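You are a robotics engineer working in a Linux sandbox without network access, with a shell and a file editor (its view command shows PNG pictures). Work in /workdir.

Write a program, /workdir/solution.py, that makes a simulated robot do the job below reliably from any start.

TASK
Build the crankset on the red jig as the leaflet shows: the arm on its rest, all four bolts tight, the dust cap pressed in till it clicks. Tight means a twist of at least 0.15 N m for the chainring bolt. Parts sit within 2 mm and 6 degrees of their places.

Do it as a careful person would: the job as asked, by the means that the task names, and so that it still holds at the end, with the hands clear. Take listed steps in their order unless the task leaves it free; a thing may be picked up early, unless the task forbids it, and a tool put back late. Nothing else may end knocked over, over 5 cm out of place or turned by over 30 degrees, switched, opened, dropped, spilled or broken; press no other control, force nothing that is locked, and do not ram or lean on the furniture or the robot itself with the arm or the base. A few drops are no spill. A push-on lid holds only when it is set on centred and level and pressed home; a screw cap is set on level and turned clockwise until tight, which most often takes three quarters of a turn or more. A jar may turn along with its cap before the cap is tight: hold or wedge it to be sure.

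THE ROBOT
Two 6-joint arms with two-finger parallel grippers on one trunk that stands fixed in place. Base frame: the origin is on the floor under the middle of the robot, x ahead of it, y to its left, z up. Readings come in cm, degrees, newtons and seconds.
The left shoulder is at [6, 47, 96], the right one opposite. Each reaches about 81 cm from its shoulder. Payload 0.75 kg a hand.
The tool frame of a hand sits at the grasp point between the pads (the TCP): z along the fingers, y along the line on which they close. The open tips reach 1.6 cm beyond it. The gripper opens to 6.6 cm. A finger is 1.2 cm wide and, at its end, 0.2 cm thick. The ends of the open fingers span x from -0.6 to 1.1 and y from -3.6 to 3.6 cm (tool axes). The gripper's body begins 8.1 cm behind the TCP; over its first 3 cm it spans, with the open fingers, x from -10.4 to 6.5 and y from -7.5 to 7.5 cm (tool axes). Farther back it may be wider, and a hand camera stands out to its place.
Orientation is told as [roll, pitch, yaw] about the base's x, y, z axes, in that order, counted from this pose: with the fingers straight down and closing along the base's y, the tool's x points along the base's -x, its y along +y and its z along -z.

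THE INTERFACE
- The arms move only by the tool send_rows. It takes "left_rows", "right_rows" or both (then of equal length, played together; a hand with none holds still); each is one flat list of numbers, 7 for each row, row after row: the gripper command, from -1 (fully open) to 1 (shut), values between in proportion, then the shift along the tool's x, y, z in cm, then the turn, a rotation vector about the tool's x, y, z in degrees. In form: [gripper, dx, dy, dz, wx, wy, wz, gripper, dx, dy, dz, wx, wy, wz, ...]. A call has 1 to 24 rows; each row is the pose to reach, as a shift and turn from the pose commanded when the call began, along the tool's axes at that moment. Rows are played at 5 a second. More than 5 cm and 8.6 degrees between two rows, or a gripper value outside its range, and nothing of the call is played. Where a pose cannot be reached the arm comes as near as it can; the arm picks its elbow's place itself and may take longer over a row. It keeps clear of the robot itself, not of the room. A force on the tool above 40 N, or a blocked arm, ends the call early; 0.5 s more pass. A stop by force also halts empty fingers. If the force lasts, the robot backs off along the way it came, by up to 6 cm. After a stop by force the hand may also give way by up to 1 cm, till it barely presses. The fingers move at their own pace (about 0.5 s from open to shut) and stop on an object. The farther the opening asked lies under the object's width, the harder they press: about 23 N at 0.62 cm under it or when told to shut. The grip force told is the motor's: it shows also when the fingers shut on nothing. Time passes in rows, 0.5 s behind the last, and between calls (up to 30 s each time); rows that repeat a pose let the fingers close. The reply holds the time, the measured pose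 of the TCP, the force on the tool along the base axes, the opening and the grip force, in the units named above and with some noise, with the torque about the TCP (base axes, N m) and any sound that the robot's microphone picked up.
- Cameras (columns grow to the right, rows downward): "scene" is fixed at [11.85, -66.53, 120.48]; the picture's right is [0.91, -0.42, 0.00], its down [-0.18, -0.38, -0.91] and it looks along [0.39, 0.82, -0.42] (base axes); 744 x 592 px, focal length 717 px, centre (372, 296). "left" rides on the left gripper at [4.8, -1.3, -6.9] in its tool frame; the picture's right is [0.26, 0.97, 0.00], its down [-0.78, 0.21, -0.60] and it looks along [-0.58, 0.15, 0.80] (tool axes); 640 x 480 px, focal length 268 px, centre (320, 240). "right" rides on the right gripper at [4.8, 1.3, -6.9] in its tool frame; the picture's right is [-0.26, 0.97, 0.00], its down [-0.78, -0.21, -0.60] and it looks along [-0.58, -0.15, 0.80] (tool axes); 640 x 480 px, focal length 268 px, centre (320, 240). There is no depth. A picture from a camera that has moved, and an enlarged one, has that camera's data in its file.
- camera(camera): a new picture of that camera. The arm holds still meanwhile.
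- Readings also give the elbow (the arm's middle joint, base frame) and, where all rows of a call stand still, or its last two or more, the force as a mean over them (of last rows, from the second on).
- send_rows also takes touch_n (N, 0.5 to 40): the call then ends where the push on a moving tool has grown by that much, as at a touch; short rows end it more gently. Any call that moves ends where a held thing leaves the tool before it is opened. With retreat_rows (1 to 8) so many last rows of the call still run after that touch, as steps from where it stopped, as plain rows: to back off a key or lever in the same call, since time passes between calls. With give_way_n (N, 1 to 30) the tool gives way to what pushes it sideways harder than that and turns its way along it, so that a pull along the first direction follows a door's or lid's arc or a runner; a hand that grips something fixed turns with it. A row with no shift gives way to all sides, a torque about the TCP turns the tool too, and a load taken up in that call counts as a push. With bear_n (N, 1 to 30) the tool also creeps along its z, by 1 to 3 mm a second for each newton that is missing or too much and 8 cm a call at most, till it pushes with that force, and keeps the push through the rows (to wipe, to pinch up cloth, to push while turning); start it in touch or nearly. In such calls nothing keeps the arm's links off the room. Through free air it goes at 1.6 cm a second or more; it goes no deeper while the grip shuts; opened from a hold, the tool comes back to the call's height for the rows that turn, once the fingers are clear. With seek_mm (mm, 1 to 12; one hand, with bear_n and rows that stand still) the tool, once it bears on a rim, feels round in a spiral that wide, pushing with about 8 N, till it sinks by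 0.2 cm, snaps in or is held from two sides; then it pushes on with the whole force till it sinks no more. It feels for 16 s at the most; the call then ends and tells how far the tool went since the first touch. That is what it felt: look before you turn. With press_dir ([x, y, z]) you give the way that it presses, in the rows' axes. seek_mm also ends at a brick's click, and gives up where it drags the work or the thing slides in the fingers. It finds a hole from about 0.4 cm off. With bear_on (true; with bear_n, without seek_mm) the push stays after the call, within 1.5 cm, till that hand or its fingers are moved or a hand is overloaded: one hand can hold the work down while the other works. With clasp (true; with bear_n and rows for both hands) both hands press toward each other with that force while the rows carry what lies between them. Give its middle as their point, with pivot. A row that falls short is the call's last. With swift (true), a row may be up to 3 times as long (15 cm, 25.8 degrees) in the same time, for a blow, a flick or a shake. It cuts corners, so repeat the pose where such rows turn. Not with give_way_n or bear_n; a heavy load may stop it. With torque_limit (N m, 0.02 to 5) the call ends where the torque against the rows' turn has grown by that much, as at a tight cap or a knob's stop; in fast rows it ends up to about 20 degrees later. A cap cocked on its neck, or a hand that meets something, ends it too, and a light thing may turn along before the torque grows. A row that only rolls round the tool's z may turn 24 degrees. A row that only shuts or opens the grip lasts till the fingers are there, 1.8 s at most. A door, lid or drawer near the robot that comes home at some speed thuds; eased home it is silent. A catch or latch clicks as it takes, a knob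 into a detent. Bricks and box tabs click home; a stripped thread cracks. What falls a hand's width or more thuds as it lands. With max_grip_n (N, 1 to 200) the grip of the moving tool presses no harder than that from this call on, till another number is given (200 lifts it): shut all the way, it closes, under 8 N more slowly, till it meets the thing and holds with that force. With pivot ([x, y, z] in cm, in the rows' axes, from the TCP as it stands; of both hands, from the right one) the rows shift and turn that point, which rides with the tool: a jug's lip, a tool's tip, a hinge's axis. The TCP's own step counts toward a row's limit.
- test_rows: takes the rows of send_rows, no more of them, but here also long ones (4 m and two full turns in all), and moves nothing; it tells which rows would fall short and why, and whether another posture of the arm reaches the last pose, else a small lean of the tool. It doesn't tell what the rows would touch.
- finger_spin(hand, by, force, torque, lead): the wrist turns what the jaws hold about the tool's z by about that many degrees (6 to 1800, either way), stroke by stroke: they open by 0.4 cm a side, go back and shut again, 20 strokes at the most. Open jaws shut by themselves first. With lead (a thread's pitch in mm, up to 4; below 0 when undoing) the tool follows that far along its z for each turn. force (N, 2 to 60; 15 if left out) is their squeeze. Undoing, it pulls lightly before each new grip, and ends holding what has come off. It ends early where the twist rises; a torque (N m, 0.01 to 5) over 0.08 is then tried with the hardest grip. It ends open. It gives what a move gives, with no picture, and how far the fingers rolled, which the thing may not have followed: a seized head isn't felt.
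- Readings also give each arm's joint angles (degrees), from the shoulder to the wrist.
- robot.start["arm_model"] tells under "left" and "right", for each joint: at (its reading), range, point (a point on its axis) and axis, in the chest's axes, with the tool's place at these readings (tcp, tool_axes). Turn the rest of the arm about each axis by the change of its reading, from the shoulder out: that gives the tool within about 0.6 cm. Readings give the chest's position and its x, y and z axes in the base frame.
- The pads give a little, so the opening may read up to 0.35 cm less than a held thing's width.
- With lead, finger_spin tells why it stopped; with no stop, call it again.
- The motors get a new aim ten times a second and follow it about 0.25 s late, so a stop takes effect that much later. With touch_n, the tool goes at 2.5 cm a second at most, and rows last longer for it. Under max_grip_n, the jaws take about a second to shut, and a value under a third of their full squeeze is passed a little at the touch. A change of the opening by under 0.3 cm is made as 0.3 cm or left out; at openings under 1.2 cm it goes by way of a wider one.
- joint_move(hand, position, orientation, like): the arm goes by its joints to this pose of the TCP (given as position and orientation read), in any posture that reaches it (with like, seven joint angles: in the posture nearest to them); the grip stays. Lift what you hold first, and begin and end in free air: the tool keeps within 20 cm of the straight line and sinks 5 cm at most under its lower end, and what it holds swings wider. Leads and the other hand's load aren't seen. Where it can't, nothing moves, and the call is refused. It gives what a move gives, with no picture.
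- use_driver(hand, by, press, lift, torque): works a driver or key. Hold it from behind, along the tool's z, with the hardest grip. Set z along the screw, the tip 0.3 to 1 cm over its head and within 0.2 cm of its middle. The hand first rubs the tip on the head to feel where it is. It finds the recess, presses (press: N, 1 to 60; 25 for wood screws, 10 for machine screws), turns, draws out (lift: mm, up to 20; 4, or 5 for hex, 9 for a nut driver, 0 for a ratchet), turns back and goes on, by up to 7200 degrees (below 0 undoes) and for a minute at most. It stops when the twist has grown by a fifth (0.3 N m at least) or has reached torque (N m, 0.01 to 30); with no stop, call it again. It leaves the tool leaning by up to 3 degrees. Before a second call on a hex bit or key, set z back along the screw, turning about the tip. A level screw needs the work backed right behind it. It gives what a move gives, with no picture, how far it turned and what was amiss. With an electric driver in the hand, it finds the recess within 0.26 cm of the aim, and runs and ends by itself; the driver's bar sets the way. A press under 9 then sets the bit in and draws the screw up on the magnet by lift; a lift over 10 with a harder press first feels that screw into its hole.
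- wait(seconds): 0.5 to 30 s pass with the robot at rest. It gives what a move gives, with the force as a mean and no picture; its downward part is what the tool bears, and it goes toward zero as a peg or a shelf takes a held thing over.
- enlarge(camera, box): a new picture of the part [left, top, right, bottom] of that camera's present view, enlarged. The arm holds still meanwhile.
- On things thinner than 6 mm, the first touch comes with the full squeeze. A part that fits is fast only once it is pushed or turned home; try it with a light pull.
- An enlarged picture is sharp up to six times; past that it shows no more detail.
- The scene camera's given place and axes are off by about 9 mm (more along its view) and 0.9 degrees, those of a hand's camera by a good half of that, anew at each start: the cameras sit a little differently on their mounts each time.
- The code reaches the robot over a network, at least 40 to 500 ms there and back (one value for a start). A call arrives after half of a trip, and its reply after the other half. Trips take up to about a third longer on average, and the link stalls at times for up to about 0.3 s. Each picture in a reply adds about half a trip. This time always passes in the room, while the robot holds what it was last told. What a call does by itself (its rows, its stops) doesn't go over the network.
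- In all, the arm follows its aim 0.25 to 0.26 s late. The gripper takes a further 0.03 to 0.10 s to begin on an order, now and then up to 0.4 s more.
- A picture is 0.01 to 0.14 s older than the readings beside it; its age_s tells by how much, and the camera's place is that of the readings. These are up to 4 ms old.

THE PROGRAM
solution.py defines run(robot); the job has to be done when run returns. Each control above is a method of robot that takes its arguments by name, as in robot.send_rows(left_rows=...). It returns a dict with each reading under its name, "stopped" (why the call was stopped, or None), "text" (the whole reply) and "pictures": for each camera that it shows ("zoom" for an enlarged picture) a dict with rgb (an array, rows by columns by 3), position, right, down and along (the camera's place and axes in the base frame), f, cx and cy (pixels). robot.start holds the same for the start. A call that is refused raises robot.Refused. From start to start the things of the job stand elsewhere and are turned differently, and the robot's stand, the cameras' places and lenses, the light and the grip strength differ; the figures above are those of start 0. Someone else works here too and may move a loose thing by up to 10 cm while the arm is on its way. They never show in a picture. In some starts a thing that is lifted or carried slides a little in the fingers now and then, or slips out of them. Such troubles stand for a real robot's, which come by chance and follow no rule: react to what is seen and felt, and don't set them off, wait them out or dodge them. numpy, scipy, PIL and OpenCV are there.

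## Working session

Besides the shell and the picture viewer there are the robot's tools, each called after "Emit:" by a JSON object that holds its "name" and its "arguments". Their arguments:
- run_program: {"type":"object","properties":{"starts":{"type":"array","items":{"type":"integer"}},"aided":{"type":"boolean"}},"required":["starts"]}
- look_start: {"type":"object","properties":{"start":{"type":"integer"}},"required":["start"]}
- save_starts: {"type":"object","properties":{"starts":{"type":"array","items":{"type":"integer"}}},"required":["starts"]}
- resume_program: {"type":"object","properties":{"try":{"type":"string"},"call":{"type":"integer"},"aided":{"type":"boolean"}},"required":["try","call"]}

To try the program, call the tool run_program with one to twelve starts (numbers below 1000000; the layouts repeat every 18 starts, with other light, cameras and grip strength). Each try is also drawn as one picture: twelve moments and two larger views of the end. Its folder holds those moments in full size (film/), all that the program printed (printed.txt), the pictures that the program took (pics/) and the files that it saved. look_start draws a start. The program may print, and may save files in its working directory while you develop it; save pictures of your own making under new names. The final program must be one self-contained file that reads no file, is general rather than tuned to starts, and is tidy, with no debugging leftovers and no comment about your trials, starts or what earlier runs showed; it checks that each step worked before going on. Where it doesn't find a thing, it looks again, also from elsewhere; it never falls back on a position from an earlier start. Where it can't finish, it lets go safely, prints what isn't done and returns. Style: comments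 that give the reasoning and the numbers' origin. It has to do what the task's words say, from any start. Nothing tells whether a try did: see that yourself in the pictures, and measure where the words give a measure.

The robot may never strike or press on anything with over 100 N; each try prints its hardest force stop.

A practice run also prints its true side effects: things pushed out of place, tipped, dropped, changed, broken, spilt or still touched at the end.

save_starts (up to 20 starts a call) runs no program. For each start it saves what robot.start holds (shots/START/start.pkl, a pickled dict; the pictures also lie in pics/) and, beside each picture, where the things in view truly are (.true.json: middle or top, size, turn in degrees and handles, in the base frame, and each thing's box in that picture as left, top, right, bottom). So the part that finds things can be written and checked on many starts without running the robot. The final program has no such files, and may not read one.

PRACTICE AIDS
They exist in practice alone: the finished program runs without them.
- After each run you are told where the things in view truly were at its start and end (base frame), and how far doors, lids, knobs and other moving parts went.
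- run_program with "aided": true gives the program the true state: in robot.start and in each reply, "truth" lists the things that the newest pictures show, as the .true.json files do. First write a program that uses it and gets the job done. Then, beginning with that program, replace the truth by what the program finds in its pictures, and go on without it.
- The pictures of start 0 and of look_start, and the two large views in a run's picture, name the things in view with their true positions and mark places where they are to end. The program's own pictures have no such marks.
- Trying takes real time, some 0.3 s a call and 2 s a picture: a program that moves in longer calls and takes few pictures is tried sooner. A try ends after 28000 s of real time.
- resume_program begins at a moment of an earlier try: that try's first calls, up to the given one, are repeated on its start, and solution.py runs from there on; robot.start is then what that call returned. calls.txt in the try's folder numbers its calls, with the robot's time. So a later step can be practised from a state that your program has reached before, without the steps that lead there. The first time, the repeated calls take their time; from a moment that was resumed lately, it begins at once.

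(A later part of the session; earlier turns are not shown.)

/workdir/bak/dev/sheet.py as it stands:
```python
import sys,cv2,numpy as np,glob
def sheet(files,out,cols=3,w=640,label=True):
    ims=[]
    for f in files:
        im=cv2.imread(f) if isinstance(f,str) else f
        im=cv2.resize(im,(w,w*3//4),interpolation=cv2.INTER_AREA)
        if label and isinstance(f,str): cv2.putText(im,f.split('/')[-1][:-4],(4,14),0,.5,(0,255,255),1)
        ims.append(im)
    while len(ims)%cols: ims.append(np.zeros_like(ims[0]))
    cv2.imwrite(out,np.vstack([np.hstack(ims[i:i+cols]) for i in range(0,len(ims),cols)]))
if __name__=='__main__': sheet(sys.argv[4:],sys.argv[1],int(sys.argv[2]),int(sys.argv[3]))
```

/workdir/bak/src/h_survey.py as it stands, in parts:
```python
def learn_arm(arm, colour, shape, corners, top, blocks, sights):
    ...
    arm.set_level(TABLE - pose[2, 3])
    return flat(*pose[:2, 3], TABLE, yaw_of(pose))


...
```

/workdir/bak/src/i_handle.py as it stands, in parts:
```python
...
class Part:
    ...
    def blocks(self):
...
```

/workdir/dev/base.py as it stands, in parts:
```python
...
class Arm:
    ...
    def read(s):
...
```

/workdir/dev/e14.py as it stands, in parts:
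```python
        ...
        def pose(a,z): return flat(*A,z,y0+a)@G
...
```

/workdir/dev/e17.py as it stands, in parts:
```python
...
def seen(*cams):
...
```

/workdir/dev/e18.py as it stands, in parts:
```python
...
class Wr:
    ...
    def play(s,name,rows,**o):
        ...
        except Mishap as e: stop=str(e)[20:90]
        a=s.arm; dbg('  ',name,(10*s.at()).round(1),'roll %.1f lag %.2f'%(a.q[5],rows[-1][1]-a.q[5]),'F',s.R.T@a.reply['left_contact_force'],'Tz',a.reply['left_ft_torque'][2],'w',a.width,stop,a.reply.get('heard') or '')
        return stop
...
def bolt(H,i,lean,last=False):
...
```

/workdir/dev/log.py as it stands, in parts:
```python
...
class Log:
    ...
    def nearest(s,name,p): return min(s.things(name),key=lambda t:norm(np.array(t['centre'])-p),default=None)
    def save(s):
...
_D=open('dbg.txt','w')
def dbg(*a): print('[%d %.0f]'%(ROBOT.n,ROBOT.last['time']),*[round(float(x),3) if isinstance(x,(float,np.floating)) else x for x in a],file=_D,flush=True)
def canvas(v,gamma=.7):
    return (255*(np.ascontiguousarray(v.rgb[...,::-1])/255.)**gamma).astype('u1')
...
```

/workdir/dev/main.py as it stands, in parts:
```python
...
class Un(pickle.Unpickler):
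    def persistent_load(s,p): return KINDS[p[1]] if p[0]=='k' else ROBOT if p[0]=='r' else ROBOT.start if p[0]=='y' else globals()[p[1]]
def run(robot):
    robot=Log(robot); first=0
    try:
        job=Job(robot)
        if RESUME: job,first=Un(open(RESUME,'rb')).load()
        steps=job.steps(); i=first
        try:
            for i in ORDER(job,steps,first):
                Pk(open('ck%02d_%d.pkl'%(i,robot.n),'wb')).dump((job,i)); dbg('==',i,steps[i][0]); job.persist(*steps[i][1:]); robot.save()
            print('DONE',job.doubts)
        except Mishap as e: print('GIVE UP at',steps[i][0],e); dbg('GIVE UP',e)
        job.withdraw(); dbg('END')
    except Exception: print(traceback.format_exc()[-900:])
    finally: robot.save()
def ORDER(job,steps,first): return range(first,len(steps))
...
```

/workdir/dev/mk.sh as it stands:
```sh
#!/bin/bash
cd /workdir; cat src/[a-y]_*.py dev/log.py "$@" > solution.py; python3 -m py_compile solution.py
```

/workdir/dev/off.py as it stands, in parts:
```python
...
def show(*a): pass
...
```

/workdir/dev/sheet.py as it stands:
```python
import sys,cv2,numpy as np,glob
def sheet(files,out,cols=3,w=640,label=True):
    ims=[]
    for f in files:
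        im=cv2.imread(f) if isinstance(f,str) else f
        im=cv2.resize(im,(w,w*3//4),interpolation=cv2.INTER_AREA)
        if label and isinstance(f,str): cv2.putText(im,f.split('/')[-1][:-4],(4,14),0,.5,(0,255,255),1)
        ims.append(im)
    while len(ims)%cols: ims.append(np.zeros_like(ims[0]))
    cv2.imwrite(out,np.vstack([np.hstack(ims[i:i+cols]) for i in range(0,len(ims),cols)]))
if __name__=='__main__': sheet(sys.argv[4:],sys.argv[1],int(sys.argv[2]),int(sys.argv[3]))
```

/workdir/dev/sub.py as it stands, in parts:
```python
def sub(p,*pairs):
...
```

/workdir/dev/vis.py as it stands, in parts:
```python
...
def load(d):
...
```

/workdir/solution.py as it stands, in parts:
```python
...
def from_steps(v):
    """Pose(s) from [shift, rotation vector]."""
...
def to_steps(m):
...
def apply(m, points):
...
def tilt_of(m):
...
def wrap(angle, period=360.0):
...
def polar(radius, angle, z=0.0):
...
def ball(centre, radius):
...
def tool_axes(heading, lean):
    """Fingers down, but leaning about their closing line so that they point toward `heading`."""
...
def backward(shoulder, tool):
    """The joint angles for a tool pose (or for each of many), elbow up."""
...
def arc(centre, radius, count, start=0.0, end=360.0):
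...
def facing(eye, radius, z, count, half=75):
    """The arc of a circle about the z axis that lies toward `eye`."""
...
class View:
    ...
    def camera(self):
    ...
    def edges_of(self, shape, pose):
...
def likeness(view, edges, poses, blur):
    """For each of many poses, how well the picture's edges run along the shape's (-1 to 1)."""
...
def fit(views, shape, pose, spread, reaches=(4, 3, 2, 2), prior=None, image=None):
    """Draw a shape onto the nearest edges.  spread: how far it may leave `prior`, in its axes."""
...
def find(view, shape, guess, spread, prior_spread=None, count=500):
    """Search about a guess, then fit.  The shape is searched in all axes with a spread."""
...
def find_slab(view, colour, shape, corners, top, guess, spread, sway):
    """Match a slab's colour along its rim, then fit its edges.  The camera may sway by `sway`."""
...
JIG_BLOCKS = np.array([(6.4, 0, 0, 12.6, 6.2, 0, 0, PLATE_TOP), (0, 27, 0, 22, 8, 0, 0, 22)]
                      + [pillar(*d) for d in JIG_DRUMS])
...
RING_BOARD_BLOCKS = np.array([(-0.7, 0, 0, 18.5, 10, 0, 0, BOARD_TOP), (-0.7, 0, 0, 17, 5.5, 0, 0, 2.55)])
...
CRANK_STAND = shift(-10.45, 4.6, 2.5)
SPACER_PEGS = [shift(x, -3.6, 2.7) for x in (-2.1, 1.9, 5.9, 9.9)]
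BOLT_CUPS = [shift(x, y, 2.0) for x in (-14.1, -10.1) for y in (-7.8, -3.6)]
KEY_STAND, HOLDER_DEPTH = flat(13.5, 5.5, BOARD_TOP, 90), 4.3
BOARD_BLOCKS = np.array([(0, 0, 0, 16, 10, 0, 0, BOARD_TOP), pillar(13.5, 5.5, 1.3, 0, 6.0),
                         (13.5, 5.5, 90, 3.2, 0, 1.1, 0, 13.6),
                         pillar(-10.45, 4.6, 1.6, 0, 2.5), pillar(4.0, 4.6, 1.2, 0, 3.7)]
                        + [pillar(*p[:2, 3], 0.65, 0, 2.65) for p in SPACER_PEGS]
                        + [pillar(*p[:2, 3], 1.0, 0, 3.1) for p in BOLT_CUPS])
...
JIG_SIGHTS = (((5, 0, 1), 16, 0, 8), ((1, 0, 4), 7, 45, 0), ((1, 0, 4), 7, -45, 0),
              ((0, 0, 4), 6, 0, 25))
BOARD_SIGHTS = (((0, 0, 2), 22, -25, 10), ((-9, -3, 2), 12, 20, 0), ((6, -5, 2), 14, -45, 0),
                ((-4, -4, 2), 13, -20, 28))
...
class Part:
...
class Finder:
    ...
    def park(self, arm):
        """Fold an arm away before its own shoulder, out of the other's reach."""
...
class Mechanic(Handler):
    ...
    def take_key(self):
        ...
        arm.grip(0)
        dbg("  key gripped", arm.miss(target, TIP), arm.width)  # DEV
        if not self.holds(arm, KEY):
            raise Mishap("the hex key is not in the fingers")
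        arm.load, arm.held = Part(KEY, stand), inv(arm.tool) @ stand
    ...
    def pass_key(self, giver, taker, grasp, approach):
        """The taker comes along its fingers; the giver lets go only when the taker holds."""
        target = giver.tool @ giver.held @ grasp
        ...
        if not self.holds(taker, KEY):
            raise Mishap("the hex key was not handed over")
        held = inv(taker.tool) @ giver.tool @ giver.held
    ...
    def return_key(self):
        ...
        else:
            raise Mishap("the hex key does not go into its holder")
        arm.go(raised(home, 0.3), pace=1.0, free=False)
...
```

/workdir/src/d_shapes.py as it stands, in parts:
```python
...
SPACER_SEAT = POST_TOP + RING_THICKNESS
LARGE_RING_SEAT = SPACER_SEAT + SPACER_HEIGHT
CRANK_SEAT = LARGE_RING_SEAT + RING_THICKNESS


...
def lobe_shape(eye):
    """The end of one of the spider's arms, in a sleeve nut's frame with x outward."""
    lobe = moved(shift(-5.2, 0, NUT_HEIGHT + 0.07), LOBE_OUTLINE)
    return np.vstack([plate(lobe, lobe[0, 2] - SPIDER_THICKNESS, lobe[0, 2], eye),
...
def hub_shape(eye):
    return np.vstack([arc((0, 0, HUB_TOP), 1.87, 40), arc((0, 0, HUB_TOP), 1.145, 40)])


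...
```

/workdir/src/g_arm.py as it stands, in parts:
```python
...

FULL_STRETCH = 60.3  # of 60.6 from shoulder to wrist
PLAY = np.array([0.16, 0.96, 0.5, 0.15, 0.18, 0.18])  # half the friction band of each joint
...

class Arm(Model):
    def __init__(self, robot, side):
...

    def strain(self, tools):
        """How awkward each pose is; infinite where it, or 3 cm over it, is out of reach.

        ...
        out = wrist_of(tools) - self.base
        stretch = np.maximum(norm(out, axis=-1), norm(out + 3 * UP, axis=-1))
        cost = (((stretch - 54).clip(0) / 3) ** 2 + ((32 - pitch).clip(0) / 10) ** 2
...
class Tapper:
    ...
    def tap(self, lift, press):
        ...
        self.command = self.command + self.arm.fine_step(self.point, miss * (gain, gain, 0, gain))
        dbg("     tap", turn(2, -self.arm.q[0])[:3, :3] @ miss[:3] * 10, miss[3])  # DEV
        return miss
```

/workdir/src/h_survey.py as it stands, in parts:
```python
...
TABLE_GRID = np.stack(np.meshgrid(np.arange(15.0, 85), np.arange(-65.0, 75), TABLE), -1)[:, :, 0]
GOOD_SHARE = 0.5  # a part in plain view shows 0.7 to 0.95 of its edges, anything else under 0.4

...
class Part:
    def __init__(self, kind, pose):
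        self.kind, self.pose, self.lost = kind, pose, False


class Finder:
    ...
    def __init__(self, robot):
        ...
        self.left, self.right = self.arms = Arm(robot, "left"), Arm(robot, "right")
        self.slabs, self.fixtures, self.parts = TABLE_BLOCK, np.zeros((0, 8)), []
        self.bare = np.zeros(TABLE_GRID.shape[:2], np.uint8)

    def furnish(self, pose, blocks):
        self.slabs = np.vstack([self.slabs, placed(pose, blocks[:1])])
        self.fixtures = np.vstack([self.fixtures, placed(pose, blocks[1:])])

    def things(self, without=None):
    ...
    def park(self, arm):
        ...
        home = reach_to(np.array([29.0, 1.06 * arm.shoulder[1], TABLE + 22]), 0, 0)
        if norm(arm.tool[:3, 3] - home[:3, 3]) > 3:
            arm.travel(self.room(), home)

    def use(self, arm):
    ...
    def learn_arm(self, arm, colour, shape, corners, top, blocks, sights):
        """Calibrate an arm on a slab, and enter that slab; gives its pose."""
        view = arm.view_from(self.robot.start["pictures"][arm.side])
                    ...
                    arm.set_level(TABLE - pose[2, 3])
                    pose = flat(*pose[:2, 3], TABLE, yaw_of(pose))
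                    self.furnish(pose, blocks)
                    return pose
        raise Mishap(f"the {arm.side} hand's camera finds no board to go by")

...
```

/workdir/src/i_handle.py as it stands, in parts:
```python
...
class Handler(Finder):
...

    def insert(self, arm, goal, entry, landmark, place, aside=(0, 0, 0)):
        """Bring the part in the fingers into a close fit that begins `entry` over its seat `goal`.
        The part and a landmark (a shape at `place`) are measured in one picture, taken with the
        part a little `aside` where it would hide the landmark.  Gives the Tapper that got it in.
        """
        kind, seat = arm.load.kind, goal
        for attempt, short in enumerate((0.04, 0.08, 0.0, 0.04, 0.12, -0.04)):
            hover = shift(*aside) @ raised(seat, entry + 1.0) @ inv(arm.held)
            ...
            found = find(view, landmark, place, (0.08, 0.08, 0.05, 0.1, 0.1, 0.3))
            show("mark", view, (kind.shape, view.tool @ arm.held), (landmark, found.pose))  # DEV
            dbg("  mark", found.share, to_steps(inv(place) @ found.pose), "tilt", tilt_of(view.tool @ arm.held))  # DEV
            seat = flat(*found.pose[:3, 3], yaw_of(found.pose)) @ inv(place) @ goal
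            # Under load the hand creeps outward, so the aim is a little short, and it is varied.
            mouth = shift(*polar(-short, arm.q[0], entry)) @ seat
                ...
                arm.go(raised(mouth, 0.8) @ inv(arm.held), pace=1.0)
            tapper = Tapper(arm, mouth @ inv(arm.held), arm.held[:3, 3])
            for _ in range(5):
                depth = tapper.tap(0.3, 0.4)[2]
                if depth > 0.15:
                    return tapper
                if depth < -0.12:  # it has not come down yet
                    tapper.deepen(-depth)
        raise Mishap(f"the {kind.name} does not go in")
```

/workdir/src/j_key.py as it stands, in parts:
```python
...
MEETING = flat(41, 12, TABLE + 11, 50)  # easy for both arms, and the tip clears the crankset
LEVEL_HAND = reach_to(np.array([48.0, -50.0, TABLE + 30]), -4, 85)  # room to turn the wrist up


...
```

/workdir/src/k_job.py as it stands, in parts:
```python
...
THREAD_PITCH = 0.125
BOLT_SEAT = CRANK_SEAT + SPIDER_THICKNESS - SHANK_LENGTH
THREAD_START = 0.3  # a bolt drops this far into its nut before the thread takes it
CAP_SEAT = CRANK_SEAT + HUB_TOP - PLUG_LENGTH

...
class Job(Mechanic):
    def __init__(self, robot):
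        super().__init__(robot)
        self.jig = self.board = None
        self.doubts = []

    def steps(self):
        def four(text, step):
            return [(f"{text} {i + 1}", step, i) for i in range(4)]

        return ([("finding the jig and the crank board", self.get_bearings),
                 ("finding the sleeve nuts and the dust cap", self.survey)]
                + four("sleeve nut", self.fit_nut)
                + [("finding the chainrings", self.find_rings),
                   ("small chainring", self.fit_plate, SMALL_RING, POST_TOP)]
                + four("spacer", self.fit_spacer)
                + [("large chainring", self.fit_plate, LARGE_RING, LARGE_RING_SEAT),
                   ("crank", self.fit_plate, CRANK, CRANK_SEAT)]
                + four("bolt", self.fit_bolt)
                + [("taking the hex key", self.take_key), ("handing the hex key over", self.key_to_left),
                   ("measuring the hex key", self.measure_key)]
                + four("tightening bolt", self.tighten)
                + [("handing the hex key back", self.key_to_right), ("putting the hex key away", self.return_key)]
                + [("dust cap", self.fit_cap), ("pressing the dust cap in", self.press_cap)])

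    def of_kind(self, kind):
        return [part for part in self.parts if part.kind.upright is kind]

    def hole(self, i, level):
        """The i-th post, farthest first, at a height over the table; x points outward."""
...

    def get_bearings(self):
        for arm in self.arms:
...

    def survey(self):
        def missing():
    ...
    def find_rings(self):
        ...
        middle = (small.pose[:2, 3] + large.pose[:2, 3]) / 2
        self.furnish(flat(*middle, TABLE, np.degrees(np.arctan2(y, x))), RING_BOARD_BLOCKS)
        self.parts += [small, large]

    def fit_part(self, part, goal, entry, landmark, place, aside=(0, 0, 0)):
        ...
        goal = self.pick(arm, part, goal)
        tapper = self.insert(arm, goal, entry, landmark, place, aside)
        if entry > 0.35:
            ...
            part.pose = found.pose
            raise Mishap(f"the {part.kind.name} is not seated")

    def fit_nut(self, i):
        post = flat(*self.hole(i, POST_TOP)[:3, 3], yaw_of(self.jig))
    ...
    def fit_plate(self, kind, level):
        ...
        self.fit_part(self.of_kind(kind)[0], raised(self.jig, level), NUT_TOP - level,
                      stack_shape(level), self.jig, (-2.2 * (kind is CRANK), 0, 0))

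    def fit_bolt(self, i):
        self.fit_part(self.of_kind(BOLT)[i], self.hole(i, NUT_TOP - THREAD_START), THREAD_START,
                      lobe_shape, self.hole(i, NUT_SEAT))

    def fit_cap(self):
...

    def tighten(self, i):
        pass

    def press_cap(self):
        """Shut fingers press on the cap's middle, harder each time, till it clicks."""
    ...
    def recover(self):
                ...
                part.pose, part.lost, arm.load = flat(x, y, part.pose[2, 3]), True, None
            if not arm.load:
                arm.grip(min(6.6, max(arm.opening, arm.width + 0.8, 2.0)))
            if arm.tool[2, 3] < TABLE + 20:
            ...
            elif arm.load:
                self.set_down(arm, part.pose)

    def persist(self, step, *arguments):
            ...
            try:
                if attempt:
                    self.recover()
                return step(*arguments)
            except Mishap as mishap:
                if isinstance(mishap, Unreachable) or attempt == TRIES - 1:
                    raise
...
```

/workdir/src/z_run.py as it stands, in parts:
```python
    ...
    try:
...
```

```bash
cd /workdir; cat dev/sub.py; cat > /tmp/ed.py <<'E'
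exec(open('dev/sub.py').read())
sub('src/d_shapes.py','LARGE_RING_SEAT = SPACER_SEAT + SPACER_HEIGHT\nCRANK_SEAT = LARGE_RING_SEAT + RING_THICKNESS\n',
 'LARGE_RING_SEAT = SPACER_SEAT + 0.4\nCRANK_SEAT = LARGE_RING_SEAT + RING_THICKNESS\nSPIDER_TOP = CRANK_SEAT + SPIDER_THICKNESS\nBOLT_SEAT = SPIDER_TOP - SHANK_LENGTH\n',
 'shift(-5.2, 0, NUT_HEIGHT + 0.07)','shift(-5.2, 0, SPIDER_TOP - NUT_SEAT)')
sub('src/g_arm.py','FULL_STRETCH = 60.3  # of 60.6 from shoulder to wrist','FULL_STRETCH = 59.0  # of 60.6 from shoulder to wrist; beyond it, friction reads as over 40 N',
'''    def strain(self, tools):
        """How awkward each pose is; infinite where it, or 3 cm over it, is out of reach.''',
'''    def strain(self, tools, above=3.0):
        """How awkward each pose is; infinite where it, or the pose `above` it, is out of reach.''',
'norm(out + 3 * UP, axis=-1))','norm(out + above * UP, axis=-1))',
'''        dbg("     tap", turn(2, -self.arm.q[0])[:3, :3] @ miss[:3] * 10, miss[3])  # DEV
        return miss
''','''        dbg("     tap", turn(2, -self.arm.q[0])[:3, :3] @ miss[:3] * 10, miss[3])  # DEV
        return miss

    def feel(self, press):
        """Tap till two taps end equally deep, so on a surface; gives its depth under the target."""
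        total = 0.0
        for i in range(5):
            depth = self.tap(0.3, press)[2]
            self.aim_at(raised(self.target, -depth))
            total += depth
            if i and abs(depth) < 0.08:
                break
        return total
''')
sub('src/h_survey.py','''        self.slabs, self.fixtures, self.parts = TABLE_BLOCK, np.zeros((0, 8)), []
''','''        self.slabs, self.fixtures, self.furniture, self.parts = TABLE_BLOCK, np.zeros((0, 8)), {}, []
''','''    def furnish(self, pose, blocks):
        self.slabs = np.vstack([self.slabs, placed(pose, blocks[:1])])
        self.fixtures = np.vstack([self.fixtures, placed(pose, blocks[1:])])
''','''    def furnish(self, name, pose, blocks):
        """Enter the jig or a board, or move it."""
        self.furniture[name] = placed(pose, blocks)
        self.slabs = np.vstack([TABLE_BLOCK] + [group[:1] for group in self.furniture.values()])
        self.fixtures = np.vstack([group[1:] for group in self.furniture.values()])
''','''        if norm(arm.tool[:3, 3] - home[:3, 3]) > 3:
            arm.travel(self.room(), home)
''','''        if arm.bend < 0:
            arm.go(raised(arm.tool, 5), LEVEL_HAND)
            arm.bend = 1
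            arm.anchor(home)
        if norm(arm.tool[:3, 3] - home[:3, 3]) > 3:
            arm.travel(self.room(), home)
''','"""Calibrate an arm on a slab, and enter that slab; gives its pose."""','"""Calibrate an arm on a slab; gives the slab\'s pose."""',
'''                    pose = flat(*pose[:2, 3], TABLE, yaw_of(pose))
                    self.furnish(pose, blocks)
                    return pose
''','''                    return flat(*pose[:2, 3], TABLE, yaw_of(pose))
''','''GOOD_SHARE = 0.5 ''','''LEVEL_HAND = reach_to(np.array([48.0, -50.0, TABLE + 30]), -4, 85)  # room to turn the wrist up
GOOD_SHARE = 0.5 ''',
'''        self.kind, self.pose, self.lost = kind, pose, False
''','''        self.kind, self.pose, self.lost, self.fitted = kind, pose, False, False
''')
sub('src/i_handle.py','''    def insert(self, arm, goal, entry, landmark, place, aside=(0, 0, 0)):''','''    def insert(self, arm, goal, entry, landmark, place, aside=(0, 0, 0), ledge=None):''',
'''        part a little `aside` where it would hide the landmark.  Gives the Tapper that got it in.
        """
        kind, seat = arm.load.kind, goal
''','''        part a little `aside` where it would hide the landmark.  Pictures tell heights only within
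        2 mm; where that will not do, the part first feels a `ledge`, a point told from the fit's
        mouth.  Gives the Tapper that got it in.
        """
        kind, seat, level = arm.load.kind, goal, None
''','''            tapper = Tapper(arm, mouth @ inv(arm.held), arm.held[:3, 3])
            for _ in range(5):
                depth = tapper.tap(0.3, 0.4)[2]
                if depth > 0.15:
                    return tapper
''','''            tapper = Tapper(arm, mouth @ inv(arm.held), arm.held[:3, 3])
            if ledge is not None:
                tapper.aim_at(shift(*ledge) @ tapper.target)
                dbg("  ledge", tapper.feel(0.35))  # DEV
                tapper.aim_at(shift(*-ledge) @ tapper.target)
            for _ in range(5):
                depth = tapper.tap(0.3, 0.4)[2]
                if depth > 0.15:
                    return tapper
''','kind, seat, level = arm.load.kind, goal, None','kind, seat = arm.load.kind, goal',
'''            show("mark", view''','''            if found.share < 0.25:
                raise Astray(f"the place for the {kind.name} is not where it was")
            show("mark", view''',
'''                dbg("  ledge", tapper.feel(0.35))  # DEV
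''','''                felt = tapper.feel(0.35)
                dbg("  ledge", felt)  # DEV
''')
sub('src/g_arm.py','''class Arm(Model):''','''class Astray(Mishap):
    """The jig, which stands loose, seems to have moved."""


class Arm(Model):''')
E
python3 /tmp/ed.py; grep -h "  mark" runs/02[14]*/dbg.txt | awk '{print $4}' | sort -n | head -12 | tr '\n' ' '
```

```text
def sub(p,*pairs):
    p='/workdir/'+p; s=open(p).read()
    for a,b in zip(pairs[::2],pairs[1::2]):
        assert a in s,a
        s=s.replace(a,b)
    open(p,'w').write(s)
def between(p,a,b,new):
    p='/workdir/'+p; s=open(p).read(); i=s.index(a); j=s.index(b,i) if b else len(s); open(p,'w').write(s[:i]+new+s[j:])
0.07 0.079 0.092 0.095 0.096 0.108 0.108 0.119 0.123 0.147 0.149 0.167 
```

```bash
cd /workdir; for f in runs/02[14]*/dbg.txt; do echo $f $(awk '/==/{s=$5 $6; gsub(/[0-9]/,"",s)} /  mark/{if(s!=p){printf " %s:",substr(s,1,7);p=s}; printf "%d,", $4*100}' $f); done
```

```text
runs/021_start1/dbg.txt sleeven:60,57,68,64,77,65, smallch:45,38, spacer:53,44,39,45, largech:38, crank:31, bolt:51,44,7,10,9,7,9,11,18,16,14,10,
runs/021_start13/dbg.txt sleeven:75,76,71,76, smallch:46, spacer:52,56,31,59, largech:44, crank:29, bolt:52,41,48,47,64, dustcap:26,
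runs/021_start24/dbg.txt sleeven:72,71,
runs/021_start29/dbg.txt sleeven:75,81,69,64, smallch:39, spacer:55,53,52,40, largech:44, crank:32, bolt:33,52,46,36, dustcap:18,
runs/024_start1/dbg.txt sleeven:60,62,71,62, smallch:37, spacer:53,35,52,56, largech:35, crank:30, bolt:43,52,42,9,52,46,51,55,27,50,51,24,12,14,27,
runs/024_start13/dbg.txt sleeven:75,78,76,78,65,77,76,70, smallch:40, spacer:72,52,57,56, largech:39, crank:30, bolt:57,54,67,60,
runs/024_start29/dbg.txt sleeven:69,70,74,69,67, smallch:42, spacer:56,50,50,53, largech:43, crank:30, bolt:30,40,48,47,
runs/024_start5/dbg.txt sleeven:66,68,71,75, smallch:49, spacer:52,50,56,61, largech:42,
```

```bash
cd /workdir; rm -f /tmp/a.png; python3 dev/sheet.py /tmp/a.png 3 420 $(ls runs/021_start13/v*_mark.jpg | tail -1) $(ls runs/021_start29/v*_mark.jpg | tail -1) $(ls runs/024_start29/v*_mark.jpg | tail -4 | head -1) $(ls runs/024_start1/v*_mark.jpg | sed -n 15p) $(ls runs/021_start13/v*_head.jpg | tail -1) $(ls runs/021_start13/v*_sight.jpg | tail -1); sed -n '/== 22/,$p' runs/021_start13/dbg.txt | cut -c1-130 | head -16
```

```text
[490 1057] == 22 dust cap
[490 1057]   plan left 0.005 lean 0
[492 1059]   sight dust cap 0.955 [ 0.43 -0.33 -0.13  0.03  0.01 -0.  ]
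[492 1059]   plan left 0.006 lean 0
[494 1062]   gripped [-0.07 -0.07 -0.05 -0.05] width 2.64 27.7
[497 1066]   load 0.978 [ 0.03  0.    0.    0.44  0.44 -0.  ]
[497 1066]   mark 0.263 [ 0.03  0.08 -0.13  0.    0.03  0.  ] tilt 0.69
[498 1068]      tap [-0.12  0.07  2.79] -0.052
[502 1071]   sight dust cap 0.962 [ 0.03 -0.01 -0.15  0.    0.03  0.  ]
[502 1071] == 23 pressing the dust cap in
[502 1071]   plan left 0.007 lean 0
[504 1072]   sight dust cap 0.981 [ 0.03  0.01 -0.13  0.01  0.02 -0.  ]
[507 1078]   pressed 8 [ 0.14 -0.1   0.04  0.06] 
[509 1082]   pressed 14 [ 0.2  -0.05  0.22 -0.09] 
[511 1084]      tap [ 0.29 -0.84  1.23] 0.008
[512 1088]   pressed 20 [ 0.11 -0.13  0.2  -0.01] 
```

View /tmp/a.png

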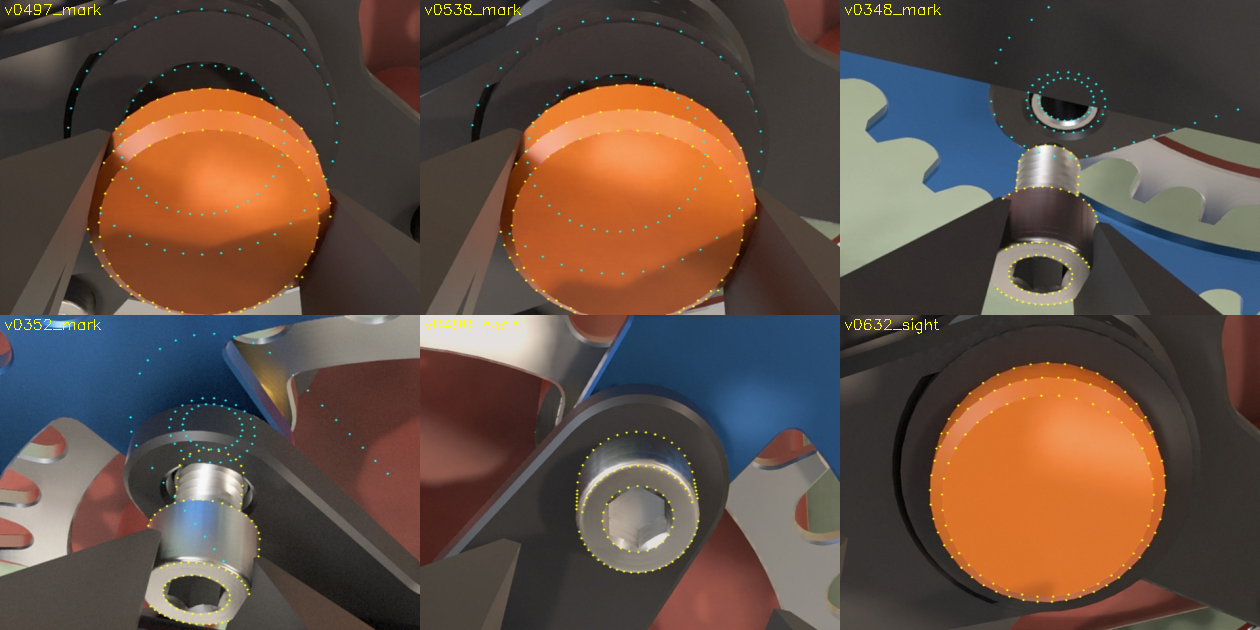

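```bash
cd /workdir; cat > src/j_key.py <<'E'
# ---------------------------------------------------------------------------------------------
# The hex key.  Only the right arm reaches its holder and only the left one the jig, so it is
# handed over: the right hand takes the handle's end from the side, the left its middle.  The left
# hand leans, so that its camera sees the tip past the handle and so that it reaches farther.
# ---------------------------------------------------------------------------------------------

HANDLE = shift(z=HANDLE_HEIGHT)
RIGHT_ON_KEY = grasp_at(np.array([-2.3, 0, 10.45]), 0, 82)
LEFT_ON_KEY = [shift(-0.3) @ HANDLE @ tool_axes(180, lean) @ shift(-0.32, 0, -0.9)
               for lean in range(28, 45, 4)]
MEETING = flat(32, 1, TABLE + 11, 68)  # easy for both arms, and the tip clears the crankset
KEY_OPENING = KEY.width + 2.0
TWIST = 0.3  # N m: twice what is asked, since the wrist's friction blurs the reading by 0.05
TWIST_STEPS = np.arange(4, 41, 4)  # the key's play and all that gives add up to some 25 degrees


class Mechanic(Handler):
    def __init__(self, robot):
        super().__init__(robot)
        self.board = self.key_grasp = self.left_to_right = None

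    def take_key(self):
        arm, stand = self.right, self.board @ KEY_STAND
        self.park(self.left)
        if arm.bend > 0:
            self.park(arm)
            arm.bend = -1
            arm.anchor(LEVEL_HAND)
        target = stand @ RIGHT_ON_KEY
        arm.go(raised(target, 8), raised(target, 3.5), opening=KEY_OPENING)
        arm.go(raised(target, 2), raised(target, 1), target, pace=1.5)
        arm.grip(0)
        dbg("  key gripped", arm.miss(target, TIP), arm.width)  # DEV
        if not self.holds(arm, KEY):
            raise Mishap("the hex key is not in the fingers")
        arm.load, arm.held = Part(KEY, stand), inv(arm.tool) @ stand
        arm.go(raised(arm.tool, 2), raised(arm.tool, 6), raised(arm.tool, 10), pace=1.5, free=False)

    def see_key(self, guess, spread):
        """The key's pose, as the left camera sees it."""
        view = self.left.look()
        found = find(view, about(key_shape, HANDLE), guess @ HANDLE,
                     (spread, spread, spread, 1, 1.5, 1.5), count=1200)
        show("key", view, (key_shape, found.pose @ inv(HANDLE)))  # DEV
        dbg("  key", found.share, to_steps(inv(guess @ HANDLE) @ found.pose))  # DEV
        if found.share < 0.4:
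            raise Mishap("the hex key is not to be seen")
        return found.pose @ inv(HANDLE)

    def pass_key(self, giver, taker, key, grasp):
        """The taker comes along its fingers; the giver lets go only when the taker holds."""
        taker.go(key @ grasp @ shift(z=-2), key @ grasp, pace=1.5)
        taker.grip(0)
        dbg("  passed", to_steps(inv(taker.tool) @ key @ grasp), taker.width)  # DEV
        if not self.holds(taker, KEY):
            raise Mishap("the hex key was not handed over")
        # The pads square the handle, but leave it where it was along them.
        off = to_steps(inv(taker.tool) @ key @ grasp) * (1, 0, 1, 0, 1, 0)
        taker.load, taker.held, giver.load = giver.load, from_steps(off) @ inv(grasp), None
        giver.grip(KEY_OPENING)
        giver.go(giver.tool @ shift(z=-2), giver.tool @ shift(z=-5), pace=2, free=False)

    def twist_costs(self, top, grasp, yaws):
        """How awkward it is to twist the key on a bolt's head, beginning at each of these yaws."""
        tools = np.array([[flat(*top, yaw - turned) @ grasp for turned in (0, 15, 30)] for yaw in yaws])
        return self.left.strain(tools, 0.5).max(1)

    def key_to_left(self, tops):
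        """The left hand takes the key with the lean that suits the bolts' heads at `tops`."""
        left, right = self.arms
        if not right.load:
            raise Unreachable("the hex key is not at hand")
        yaws = np.arange(0, 360, 10)
        grasp = min(LEFT_ON_KEY, key=lambda g: sum(
            self.twist_costs(top, g, yaws).reshape(6, -1).min(0).clip(0, 9).mean() for top in tops))
        right.go(MEETING @ inv(right.held))
        key = right.tool @ right.held
        left.go(raised(key @ grasp @ shift(z=-7), 3), key @ grasp @ shift(z=-7), opening=KEY_OPENING)
        key = self.see_key(key, 0.6)
        left.go(key @ grasp @ shift(z=-5))
        key = self.see_key(key, 0.15)
        self.key_grasp, self.left_to_right = grasp, right.tool @ right.held @ inv(key)
        self.pass_key(right, left, key, grasp)
        right.go(right.tool @ shift(z=-6))

    def see_head(self, view, bolt):
        """The pose of a seated bolt, with x toward a corner of its recess."""
        found = find(view, head_shape, bolt, (0.12, 0.12, 0.05, 0.1, 0.1, 0.01))
        if found.share < 0.4:
            raise Mishap("a bolt's head is not to be seen")
        poses = np.array([found.pose @ turn(2, yaw) for yaw in range(0, 60, 3)])
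        scores = [likeness(view, view.edges_of(recess_shape, pose), pose[None], 1)[0] for pose in poses]
        found = fit([view], lambda eye: np.vstack([head_shape(eye), recess_shape(eye)]),
                    poses[np.argmax(scores)], (0.03, 0.03, 0.02, 0.1, 0.1, 3), (3, 2, 2))
        dbg("  head", found.share, max(scores), found.pose[:3, 3] - bolt[:3, 3], "phase", yaw_of(found.pose) % 60)  # DEV
        return flat(*found.pose[:3, 3], yaw_of(found.pose))

    def see_tip(self, view):
        """The key sways in the fingers, about the pads."""
        arm = self.left
        pads = inv(arm.held) @ PADS
        found = find(view, about(key_shape, pads), view.tool @ PADS, (0.005, 0.005, 0.005, 0.5, 0.8, 0.01))
        dbg("  tip", found.share, to_steps(inv(view.tool @ PADS) @ found.pose))  # DEV
        if found.share > 0.4:
            arm.held = inv(view.tool) @ found.pose @ inv(pads)

    def seat_key(self, part):
        """Tap the key into a bolt's recess, 0.38 cm deep.  Head and tip are measured in one picture,
        which leaves the tip's place along the line of sight open; a touch on the head tells that."""
        arm, yaw = self.left, None
        for spin in (0, 2.5, -2.5, 0, 5, -5):
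            for _ in range(3):
                top = apply(part.pose, BOLT_LENGTH * UP)
                yaws = np.arange(0, 360, 10) if yaw is None else yaw_of(part.pose) + np.arange(0, 360, 60)
                cost = self.twist_costs(top, inv(arm.held), yaws)
                if not np.isfinite(cost.min()):
                    raise Unreachable("the hex key does not reach a bolt")
                last, yaw = yaw, yaws[np.argmin(cost)]
                hover = flat(*(top + 1.4 * UP), yaw + spin) @ inv(arm.held)
                if last is None:
                    arm.travel(self.room(), raised(hover, 1.5), hover)
                    self.look_at_load(arm, self.view_of_load(arm))
                else:
                    arm.go(raised(arm.tool, max(0, hover[2, 3] - arm.tool[2, 3])), hover, pace=2, free=False)
                view = arm.zoom(np.vstack([ball(top, 1.1), ball(apply(arm.tool @ arm.held, UP), 1.2)]))
                part.pose = self.see_head(view, part.pose)
                self.see_tip(view)
                show("aim", view, (key_shape, view.tool @ arm.held), (head_shape, part.pose), (recess_shape, part.pose))  # DEV
                if abs(wrap(yaw_of(part.pose) - yaw, 60)) < 4 and last is not None:
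                    break
            top, yaw = apply(part.pose, BOLT_LENGTH * UP), yaw + wrap(yaw_of(part.pose) - yaw, 60)
            sight = top - view.camera[:3, 3]
            ledge = shift(*(0.3 * sight * (1, 1, 0) / norm(sight[:2])))
            mouth = flat(*top, yaw + spin)
            arm.go(raised(ledge @ mouth, 0.7) @ inv(arm.held), pace=1.0)
            tapper = Tapper(arm, ledge @ mouth @ inv(arm.held), arm.held[:3, 3])
            depth = tapper.feel(0.3)
            arm.held = shift(*(arm.tool[:3, :3].T @ sight * depth / sight[2])) @ arm.held
            dbg("  felt", depth, "tilt", tilt_of(arm.tool @ arm.held))  # DEV
            show("touch", arm.zoom(ball(top, 1.3)), (key_shape, arm.tool @ arm.held), (head_shape, part.pose))  # DEV
            tapper.point = arm.held[:3, 3]
            tapper.aim_at(mouth @ inv(arm.held))
            for _ in range(7):
                if tapper.tap(0.3, 0.4)[2] > 0.2:
                    return
                show("tap", arm.zoom(ball(top, 1.3)), (key_shape, arm.tool @ arm.held), (head_shape, part.pose))  # DEV
        raise Mishap("the hex key does not go into a bolt")

    def twist_key(self):
        """Turn the seated key step by step, ease it off and draw it out; gives the highest twist.

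        The last wrist joint bears the twist, less by the cosine of the hand's lean.
        """
        arm, start = self.left, self.left.tool
        tip, width, twists = shift(*apply(start, arm.held[:3, 3])), arm.width, []

        def hand(angle, height):
            return raised(tip @ turn(2, -angle) @ inv(tip) @ start, height)

        def twist_at(aim):
            arm.send([aim] * 3)
            dbg("   twist", np.dot(arm.reply["left_ft_torque"], arm.tool[:3, 2]) / start[2, 2], "w", arm.width, "yaw", yaw_of(arm.tool @ arm.held), "lag", backward(arm.shoulder, aim)[5] - arm.q[5], apply(arm.tool, arm.held[:3, 3]) - tip[:3, 3], TRUTH(tip[:3, 3]))  # DEV
            return np.dot(arm.reply["left_ft_torque"], arm.tool[:3, 2]) / start[2, 2]

        for angle, aim in zip(TWIST_STEPS, arm.commands([hand(a, -0.25) for a in TWIST_STEPS])[0]):
            twists.append(twist_at(aim))
            if twists[-1] > TWIST or arm.width > width + 0.15:  # the handle pries the fingers apart
                break
        show("twisted", arm.zoom(ball(tip[:3, 3], 1.3)), (key_shape, arm.tool @ arm.held))  # DEV
        for angle in angle - np.arange(4, 21, 3):
            if twist_at(arm.commands([hand(angle, -0.1)])[0][0]) < 0.03:
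                break
        arm.go(hand(angle, 0.4), hand(angle, 1.8), pace=0.4, free=False)
        dbg("   out", TRUTH(tip[:3, 3]))  # DEV
        return max(twists)

    def key_to_right(self):
        left, right = self.arms
        if not left.load:
            return
        meeting = inv(self.left_to_right) @ MEETING
        left.travel(self.room(), meeting @ inv(left.held))
        self.look_at_load(left, self.view_of_load(left))
        key = self.left_to_right @ left.tool @ left.held
        right.go(key @ RIGHT_ON_KEY @ shift(z=-5), opening=KEY_OPENING)
        self.pass_key(left, right, key, RIGHT_ON_KEY)
        key = self.see_key(inv(self.left_to_right) @ right.tool @ right.held, 0.15)
        right.held = inv(right.tool) @ self.left_to_right @ key

    def return_key(self):
        arm, stand = self.right, self.board @ KEY_STAND
        if not arm.load:
            return
        self.park(self.left)
        home = stand @ inv(arm.held)
        arm.go(raised(home, 10), raised(home, HOLDER_DEPTH + 1))
        for aside in [np.zeros(3)] * 3 + list(polar(0.1 * np.sqrt(np.arange(2, 20)), 137.5 * np.arange(18))):
            over = shift(*aside) @ raised(home, HOLDER_DEPTH)
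            arm.go(raised(over, 0.6), raised(over, -0.8), pace=0.4, free=False)
            miss = arm.miss(raised(over, -0.8), arm.held[:3, 3])
            dbg("  key tap", miss)  # DEV
            if miss[2] > -0.35:
                break
        else:
            raise Mishap("the hex key does not go into its holder")
        arm.go(raised(home, 0.3), pace=1.0, free=False)
        arm.load = None
        arm.grip(KEY_OPENING)
        arm.go(raised(arm.tool, 3), raised(arm.tool, 6), free=False)


E
cat > /tmp/ed.py <<'E'
exec(open('dev/sub.py').read())
sub('src/g_arm.py','''class Astray(Mishap):
    """The jig, which stands loose, seems to have moved."""


''','')
sub('src/i_handle.py','''            if found.share < 0.25:
                raise Astray(f"the place for the {kind.name} is not where it was")
''','','''            seat = flat(*found.pose[:3, 3], yaw_of(found.pose)) @ inv(place) @ goal
''','''            if found.share < 0.17:  # the part hides much of it: 0.3 and more is usual
                raise Mishap(f"the place for the {kind.name} is not where it was")
            seat = flat(*found.pose[:3, 3], yaw_of(found.pose)) @ inv(place) @ goal
''')
sub('src/d_shapes.py','''    return np.vstack([arc((0, 0, HUB_TOP), 1.87, 40), arc((0, 0, HUB_TOP), 1.145, 40)])
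''','''    """What a cap held over the hub leaves to be seen."""
    return np.vstack([facing(eye, 1.87, HUB_TOP, 40, 100), facing(eye, 1.145, HUB_TOP, 30, 60)])
''')
sub('src/k_job.py','''BOLT_SEAT = CRANK_SEAT + SPIDER_THICKNESS - SHANK_LENGTH
THREAD_START = 0.3  # a bolt drops this far into its nut before the thread takes it
''','''THREAD_START = 0.26  # a bolt drops this far into its nut before the thread takes it
THREAD_LENGTH = NUT_TOP - THREAD_START - BOLT_SEAT
''','''        self.jig = self.board = None
        self.doubts = []
''','''        self.jig = None
''')
between('src/k_job.py','    def steps(self):','    def of_kind','''    def steps(self):
        """(what, whether later steps depend on it, method, arguments)."""
        def four(text, step, vital=True):
            return [(f"{text} {i + 1}", vital, step, i) for i in range(4)]

        bolts = zip(four("bolt", self.fit_bolt), four("running down bolt", self.run_down))
        return ([("finding the jig and the crank board", True, self.get_bearings),
                 ("finding the sleeve nuts and the dust cap", True, self.survey)]
                + four("sleeve nut", self.fit_nut)
                + [("finding the chainrings", True, self.find_rings),
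                   ("small chainring", True, self.fit_plate, SMALL_RING, POST_TOP)]
                + four("spacer", self.fit_spacer)
                + [("large chainring", True, self.fit_plate, LARGE_RING, LARGE_RING_SEAT),
                   ("crank", True, self.fit_plate, CRANK, CRANK_SEAT)]
                + [step for pair in bolts for step in pair]
                + [("taking the hex key", False, self.take_key),
                   ("handing the hex key over", False, self.fetch_key)]
                + four("proving the twist with the hex key on bolt", self.tighten, False)
                + [("handing the hex key back", True, self.key_to_right),
                   ("putting the hex key away", True, self.return_key),
                   ("dust cap", True, self.fit_cap), ("pressing the dust cap in", True, self.press_cap)])

''')
between('src/k_job.py','    def get_bearings','    def survey','''    def place_jig(self, pose):
        """Enter the jig where it is seen, with all that is on it."""
        pose = flat(*pose[:2, 3], TABLE, yaw_of(pose))
        for part in self.parts:
            if part.fitted:
                part.pose = pose @ inv(self.jig) @ part.pose
        self.jig = pose
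        self.furnish("jig", pose, JIG_BLOCKS)

    def find_jig(self):
        """The jig stands loose, and may have been pushed."""
        view = self.look_from(self.left, apply(self.jig, (4, 0, 3)), 14)
        if self.of_kind(CRANK)[0].fitted:
            found = find(view, crank_shape, raised(self.jig, CRANK_SEAT), (0.7, 0.7, 0.1, 0.2, 0.2, 3),
                         count=1500)
        else:
            found = find_slab(view, redness, jig_shape, PLATE, PLATE_TOP, self.jig, 1.5, 0.1)
        show("jig", view, (crank_shape if self.of_kind(CRANK)[0].fitted else jig_shape, found.pose))  # DEV
        dbg("  jig", found.share, to_steps(inv(self.jig) @ found.pose))  # DEV
        if found.share > 0.3:
            self.place_jig(found.pose)

    def get_bearings(self):
        left, right = self.arms
        for arm in self.arms:
            arm.anchor()
        if self.jig is None:
            self.place_jig(self.learn_arm(left, redness, jig_shape, PLATE, PLATE_TOP, JIG_BLOCKS,
                                          JIG_SIGHTS))
        board = self.learn_arm(right, woodness, board_shape, BOARD, BOARD_TOP, BOARD_BLOCKS,
                               BOARD_SIGHTS)
        self.furnish("board", board, BOARD_BLOCKS)
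        # Each arm's own frame may be a cm off; the jig, seen by both, brings them together.
        end = np.array([14.0, 0.0, PLATE_TOP])
        view = self.look_from(right, apply(self.jig, end), 24)
        found = find_slab(view, redness, jig_shape, PLATE, PLATE_TOP, self.jig, 1.2, 0.1)
        gap = (apply(self.jig, end) - apply(found.pose, end)) * (1, 1, 0) * (found.share > 0.25)
        show("cross", view, (jig_shape, found.pose))  # DEV
        dbg("  cross", found.share, apply(self.jig, end) - apply(found.pose, end), yaw_of(self.jig) - yaw_of(found.pose))  # DEV
        right.base, self.board = right.base + gap, shift(*gap) @ board
        self.furnish("board", self.board, BOARD_BLOCKS)
        self.parts = [Part(kind, self.board @ place) for kind, places in
                      ((SPACER, SPACER_PEGS), (BOLT, BOLT_CUPS), (CRANK, [CRANK_STAND]))
                      for place in places]

''')
sub('src/k_job.py','''        self.furnish(flat(*middle''','''        self.furnish("rings", flat(*middle''',
'''TABLE, np.degrees(np.arctan2(y, x))), RING_BOARD_BLOCKS)''','''TABLE, np.degrees(np.arctan2(y, x))),
                     RING_BOARD_BLOCKS)''',
'landmark, place, aside=(0, 0, 0)):','landmark, place, **options):','landmark, place, aside)','landmark, place, **options)',
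'self.jig, (-2.2 * (kind is CRANK), 0, 0))','self.jig, aside=(-2.2 * (kind is CRANK), 0, 0))',
'''            raise Mishap(f"the {part.kind.name} is not seated")
''','''            raise Mishap(f"the {part.kind.name} is not seated")
        part.fitted = True
''','''        self.fit_part(self.of_kind(BOLT)[i], self.hole(i, NUT_TOP - THREAD_START), THREAD_START,
                      lobe_shape, self.hole(i, NUT_SEAT))
''','''        """Once in, a bolt must not be lifted, as its nut would come along; so it feels its depth."""
        ledge = self.hole(i, 0)[:3, :3] @ (0.75, 0, SPIDER_TOP - NUT_TOP)
        self.fit_part(self.of_kind(BOLT)[i], self.hole(i, NUT_TOP - THREAD_START), THREAD_START,
                      lobe_shape, self.hole(i, NUT_SEAT), ledge=ledge)
''')
between('src/k_job.py','    def tighten(self','    def press_cap','''    def best_stroke(self, part, poses):
        """The lean, and the headings from which and to which the fingers turn a bolt.

        The pads square the head's six flats, so strokes of 100 and 50 degrees give 120 and 60.
        """
        cost, options = self.grasp_costs(self.left, part, poses, gap=1.0).max(0), []
        for span, slowness in ((100, 0), (50, 1.5)):
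            worst = np.max([np.roll(cost, -k, 0) for k in range(span // HEADING_STEP + 1)], 0)
            i, j = np.unravel_index(np.argmin(worst), worst.shape)
            options.append((worst[i, j] + slowness, LEANS[j], HEADINGS[i] + span, HEADINGS[i]))
        if not np.isfinite(min(options)[0]):
            raise Unreachable("the fingers have no room to turn a bolt")
        return min(options)[1:]

    def run_down(self, i):
        """Turn a bolt with the fingers till it is seated, and as tight as they get it."""
        arm, part, seat = self.left, self.of_kind(BOLT)[i], self.hole(i, BOLT_SEAT)
        lean, first, last = self.best_stroke(part, np.array([raised(seat, THREAD_LENGTH), seat]))
        span, opening = first - last, BOLT.width + 1.0
        dbg("  strokes", lean, span)  # DEV

        def hand(heading, height):
            # The fingers' ends go to the head's very foot, since they creep up as they turn.
            return raised(seat, height) @ grasp_at(SHANK_LENGTH * UP, heading, lean)

        def head():
            """The bolt's pose, seen from above."""
            arm.travel(self.room(), raised(hand(first - span / 2, 0), 3.8), opening=opening)
            view = arm.zoom(ball(apply(seat, 1.7 * UP), 1.7))
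            found = max((find(view, head_shape, raised(seat, z), (0.12, 0.12, 0.15, 0.1, 0.1, 0.01))
                         for z in (0.1, 0.45, 0.8)), key=lambda f: f.share)
            show("head", view, (head_shape, found.pose))  # DEV
            dbg("  head", found.share, to_steps(inv(seat) @ found.pose))  # DEV
            if found.share < GOOD_SHARE:
                raise Mishap("a bolt's head is not to be seen")
            return found.pose

        def strokes(heights):
            """A gentle grip (some 9 N) slips on a seated head without shoving the jig."""
            rows, forth = [], np.linspace(first, last, span // 25 + 1)
            for height in heights:
                rows += [(h, height, 0.9) for h in forth] + [(h, height, opening) for h in forth[::-1]]
            aims, _ = arm.commands([hand(h, height) for h, height, _ in rows])
            arm.send(aims, [row[2] for row in rows], swift=True)

        def seated():
            """The corners of a head that no longer follows pry the fingers apart."""
            widths = []
            for aim in arm.commands([hand(h, 0) for h in np.arange(first, last - 5, -17)[:5]])[0]:
                arm.send([aim], [0.0])
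                widths.append(arm.width)
            dbg("  widths", np.array(widths), TRUTH(seat[:3, 3]))  # DEV
            arm.grip(opening)
            return np.max(widths - np.minimum.accumulate(widths)) > 0.04

        before = head()
        height = np.clip(before[2, 3] - seat[2, 3] - 0.1, 0, THREAD_LENGTH)
        seat = flat(*before[:2, 3], seat[2, 3], yaw_of(seat))
        arm.go(raised(hand(first, height), 2.5), hand(first, height), pace=2.5)
        strokes(np.arange(height, 0, -THREAD_PITCH * 1.2 * span / 360))
        for _ in range(8):
            if seated():
                break
            arm.go(hand(first, 0), free=False)
            strokes([0] * (200 // span))
        else:
            raise Mishap("a bolt does not come to its seat")
        arm.go(raised(arm.tool, 2), free=False)
        part.pose = head()
        if part.pose[2, 3] - seat[2, 3] > 0.3:
            raise Mishap("a bolt has not gone all the way down")
        if norm(part.pose[:2, 3] - self.hole(i, 0)[:2, 3]) > 0.25:
            self.find_jig()
            part.pose = self.hole(i, part.pose[2, 3] - TABLE)

    def fetch_key(self):
        self.key_to_left([self.hole(i, BOLT_SEAT + BOLT_LENGTH)[:3, 3] for i in range(4)])

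    def tighten(self, i):
        if not self.left.load:
            raise Unreachable("the hex key is not at hand")
        self.seat_key(self.of_kind(BOLT)[i])
        twist = self.twist_key()
        if twist < TIGHT + 0.07:
            raise Mishap(f"a bolt has taken only {twist:.2f} N m")

''')
sub('src/k_job.py','''            if not arm.load:
                arm.grip(min''','''            if arm.load and part.kind is KEY:
                continue  # it has to go back into its holder
            if not arm.load:
                arm.grip(min''','''                self.set_down(arm, part.pose)
''','''                self.set_down(arm, part.pose)
''','''                if attempt:
                    self.recover()
''','''                if attempt:
                    self.recover()
                if attempt and self.parts and self.right.bend > 0:
                    self.find_jig()
''')
open('src/z_run.py','w').write('''def run(robot):
    job = Job(robot)
    steps, undone = job.steps(), []
    for i, (text, vital, *step) in enumerate(steps):
        try:
            job.persist(*step)
        except Mishap as mishap:
            print(f"Giving up on {text}: {mishap}.")
            undone += [later[0] for later in steps[i:]] if vital else [text]
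            if vital:
                break
    job.withdraw()
    print("Not done: " + "; ".join(undone) + "." if undone else "The crankset is built.")
''')
sub('dev/main.py','''job.persist(*steps[i][1:]); robot.save()
            print('DONE',job.doubts)''','''robot.save()
                try: job.persist(*steps[i][2:])
                except Mishap as e:
                    if steps[i][1]: raise
                    print('SKIP',steps[i][0],e); dbg('SKIP',e)
            print('DONE')''')
sub('dev/log.py',"def canvas(v","""def TRUTH(p):
    return [(t['yaw'],t['tilt'],t['foot_top_z'][0]) for t in (ROBOT.nearest(n,p) for n in('chainring bolt','sleeve nut','t-handle hex key')) if t and norm((np.array(t['centre'])-p)[:2])<2]
T0=time.time()
def canvas(v""","print('[%d %.0f]'%(ROBOT.n,ROBOT.last['time']),","print('[%d %.0f %.0fm]'%(ROBOT.n,ROBOT.last['time'],(time.time()-T0)/60),")
E
python3 /tmp/ed.py
cat > dev/e20.py <<'E'
RESUME='/workdir/runs/024_start29/ck20_423.pkl'
def run(robot):
    robot=Log(robot)
    try:
        H,first=Un(open(RESUME,'rb')).load(); L,R=H.arms
        H.furniture={}; H.furnish('jig',H.jig,JIG_BLOCKS); H.furnish('board',H.board,BOARD_BLOCKS)
        for p in H.parts: p.fitted=p.kind is not CAP
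        H.parts=[p for p in H.parts if p.kind is not BOLT]+[min(H.of_kind(BOLT),key=lambda p:norm(p.pose[:3,3]-H.hole(i,5)[:3,3])) for i in range(4)]
        H.pass_key(L,R,L.tool@L.held,RIGHT_ON_KEY); R.go(raised(H.board@KEY_STAND@inv(R.held),10))
        H.use=lambda arm:None
        def do(f,*a):
            dbg('==',f.__name__,*a); robot.save()
            try: f(*a)
            except Mishap as e: dbg('MISHAP',e); H.recover()
        do(H.run_down,2); do(H.run_down,0); do(H.fetch_key); do(H.tighten,2); do(H.tighten,0)
        if L.load:
            do(H.key_to_right)
        do(H.return_key); do(H.park,R)
    except Mishap as e: dbg('MISHAP',e)
    except Exception: print(traceback.format_exc()[-900:])
    finally: robot.save()
E
dev/mk.sh dev/main.py dev/e20.py; python3 -m pyflakes solution.py 2>/dev/null | head
```

```text
(no output)
```

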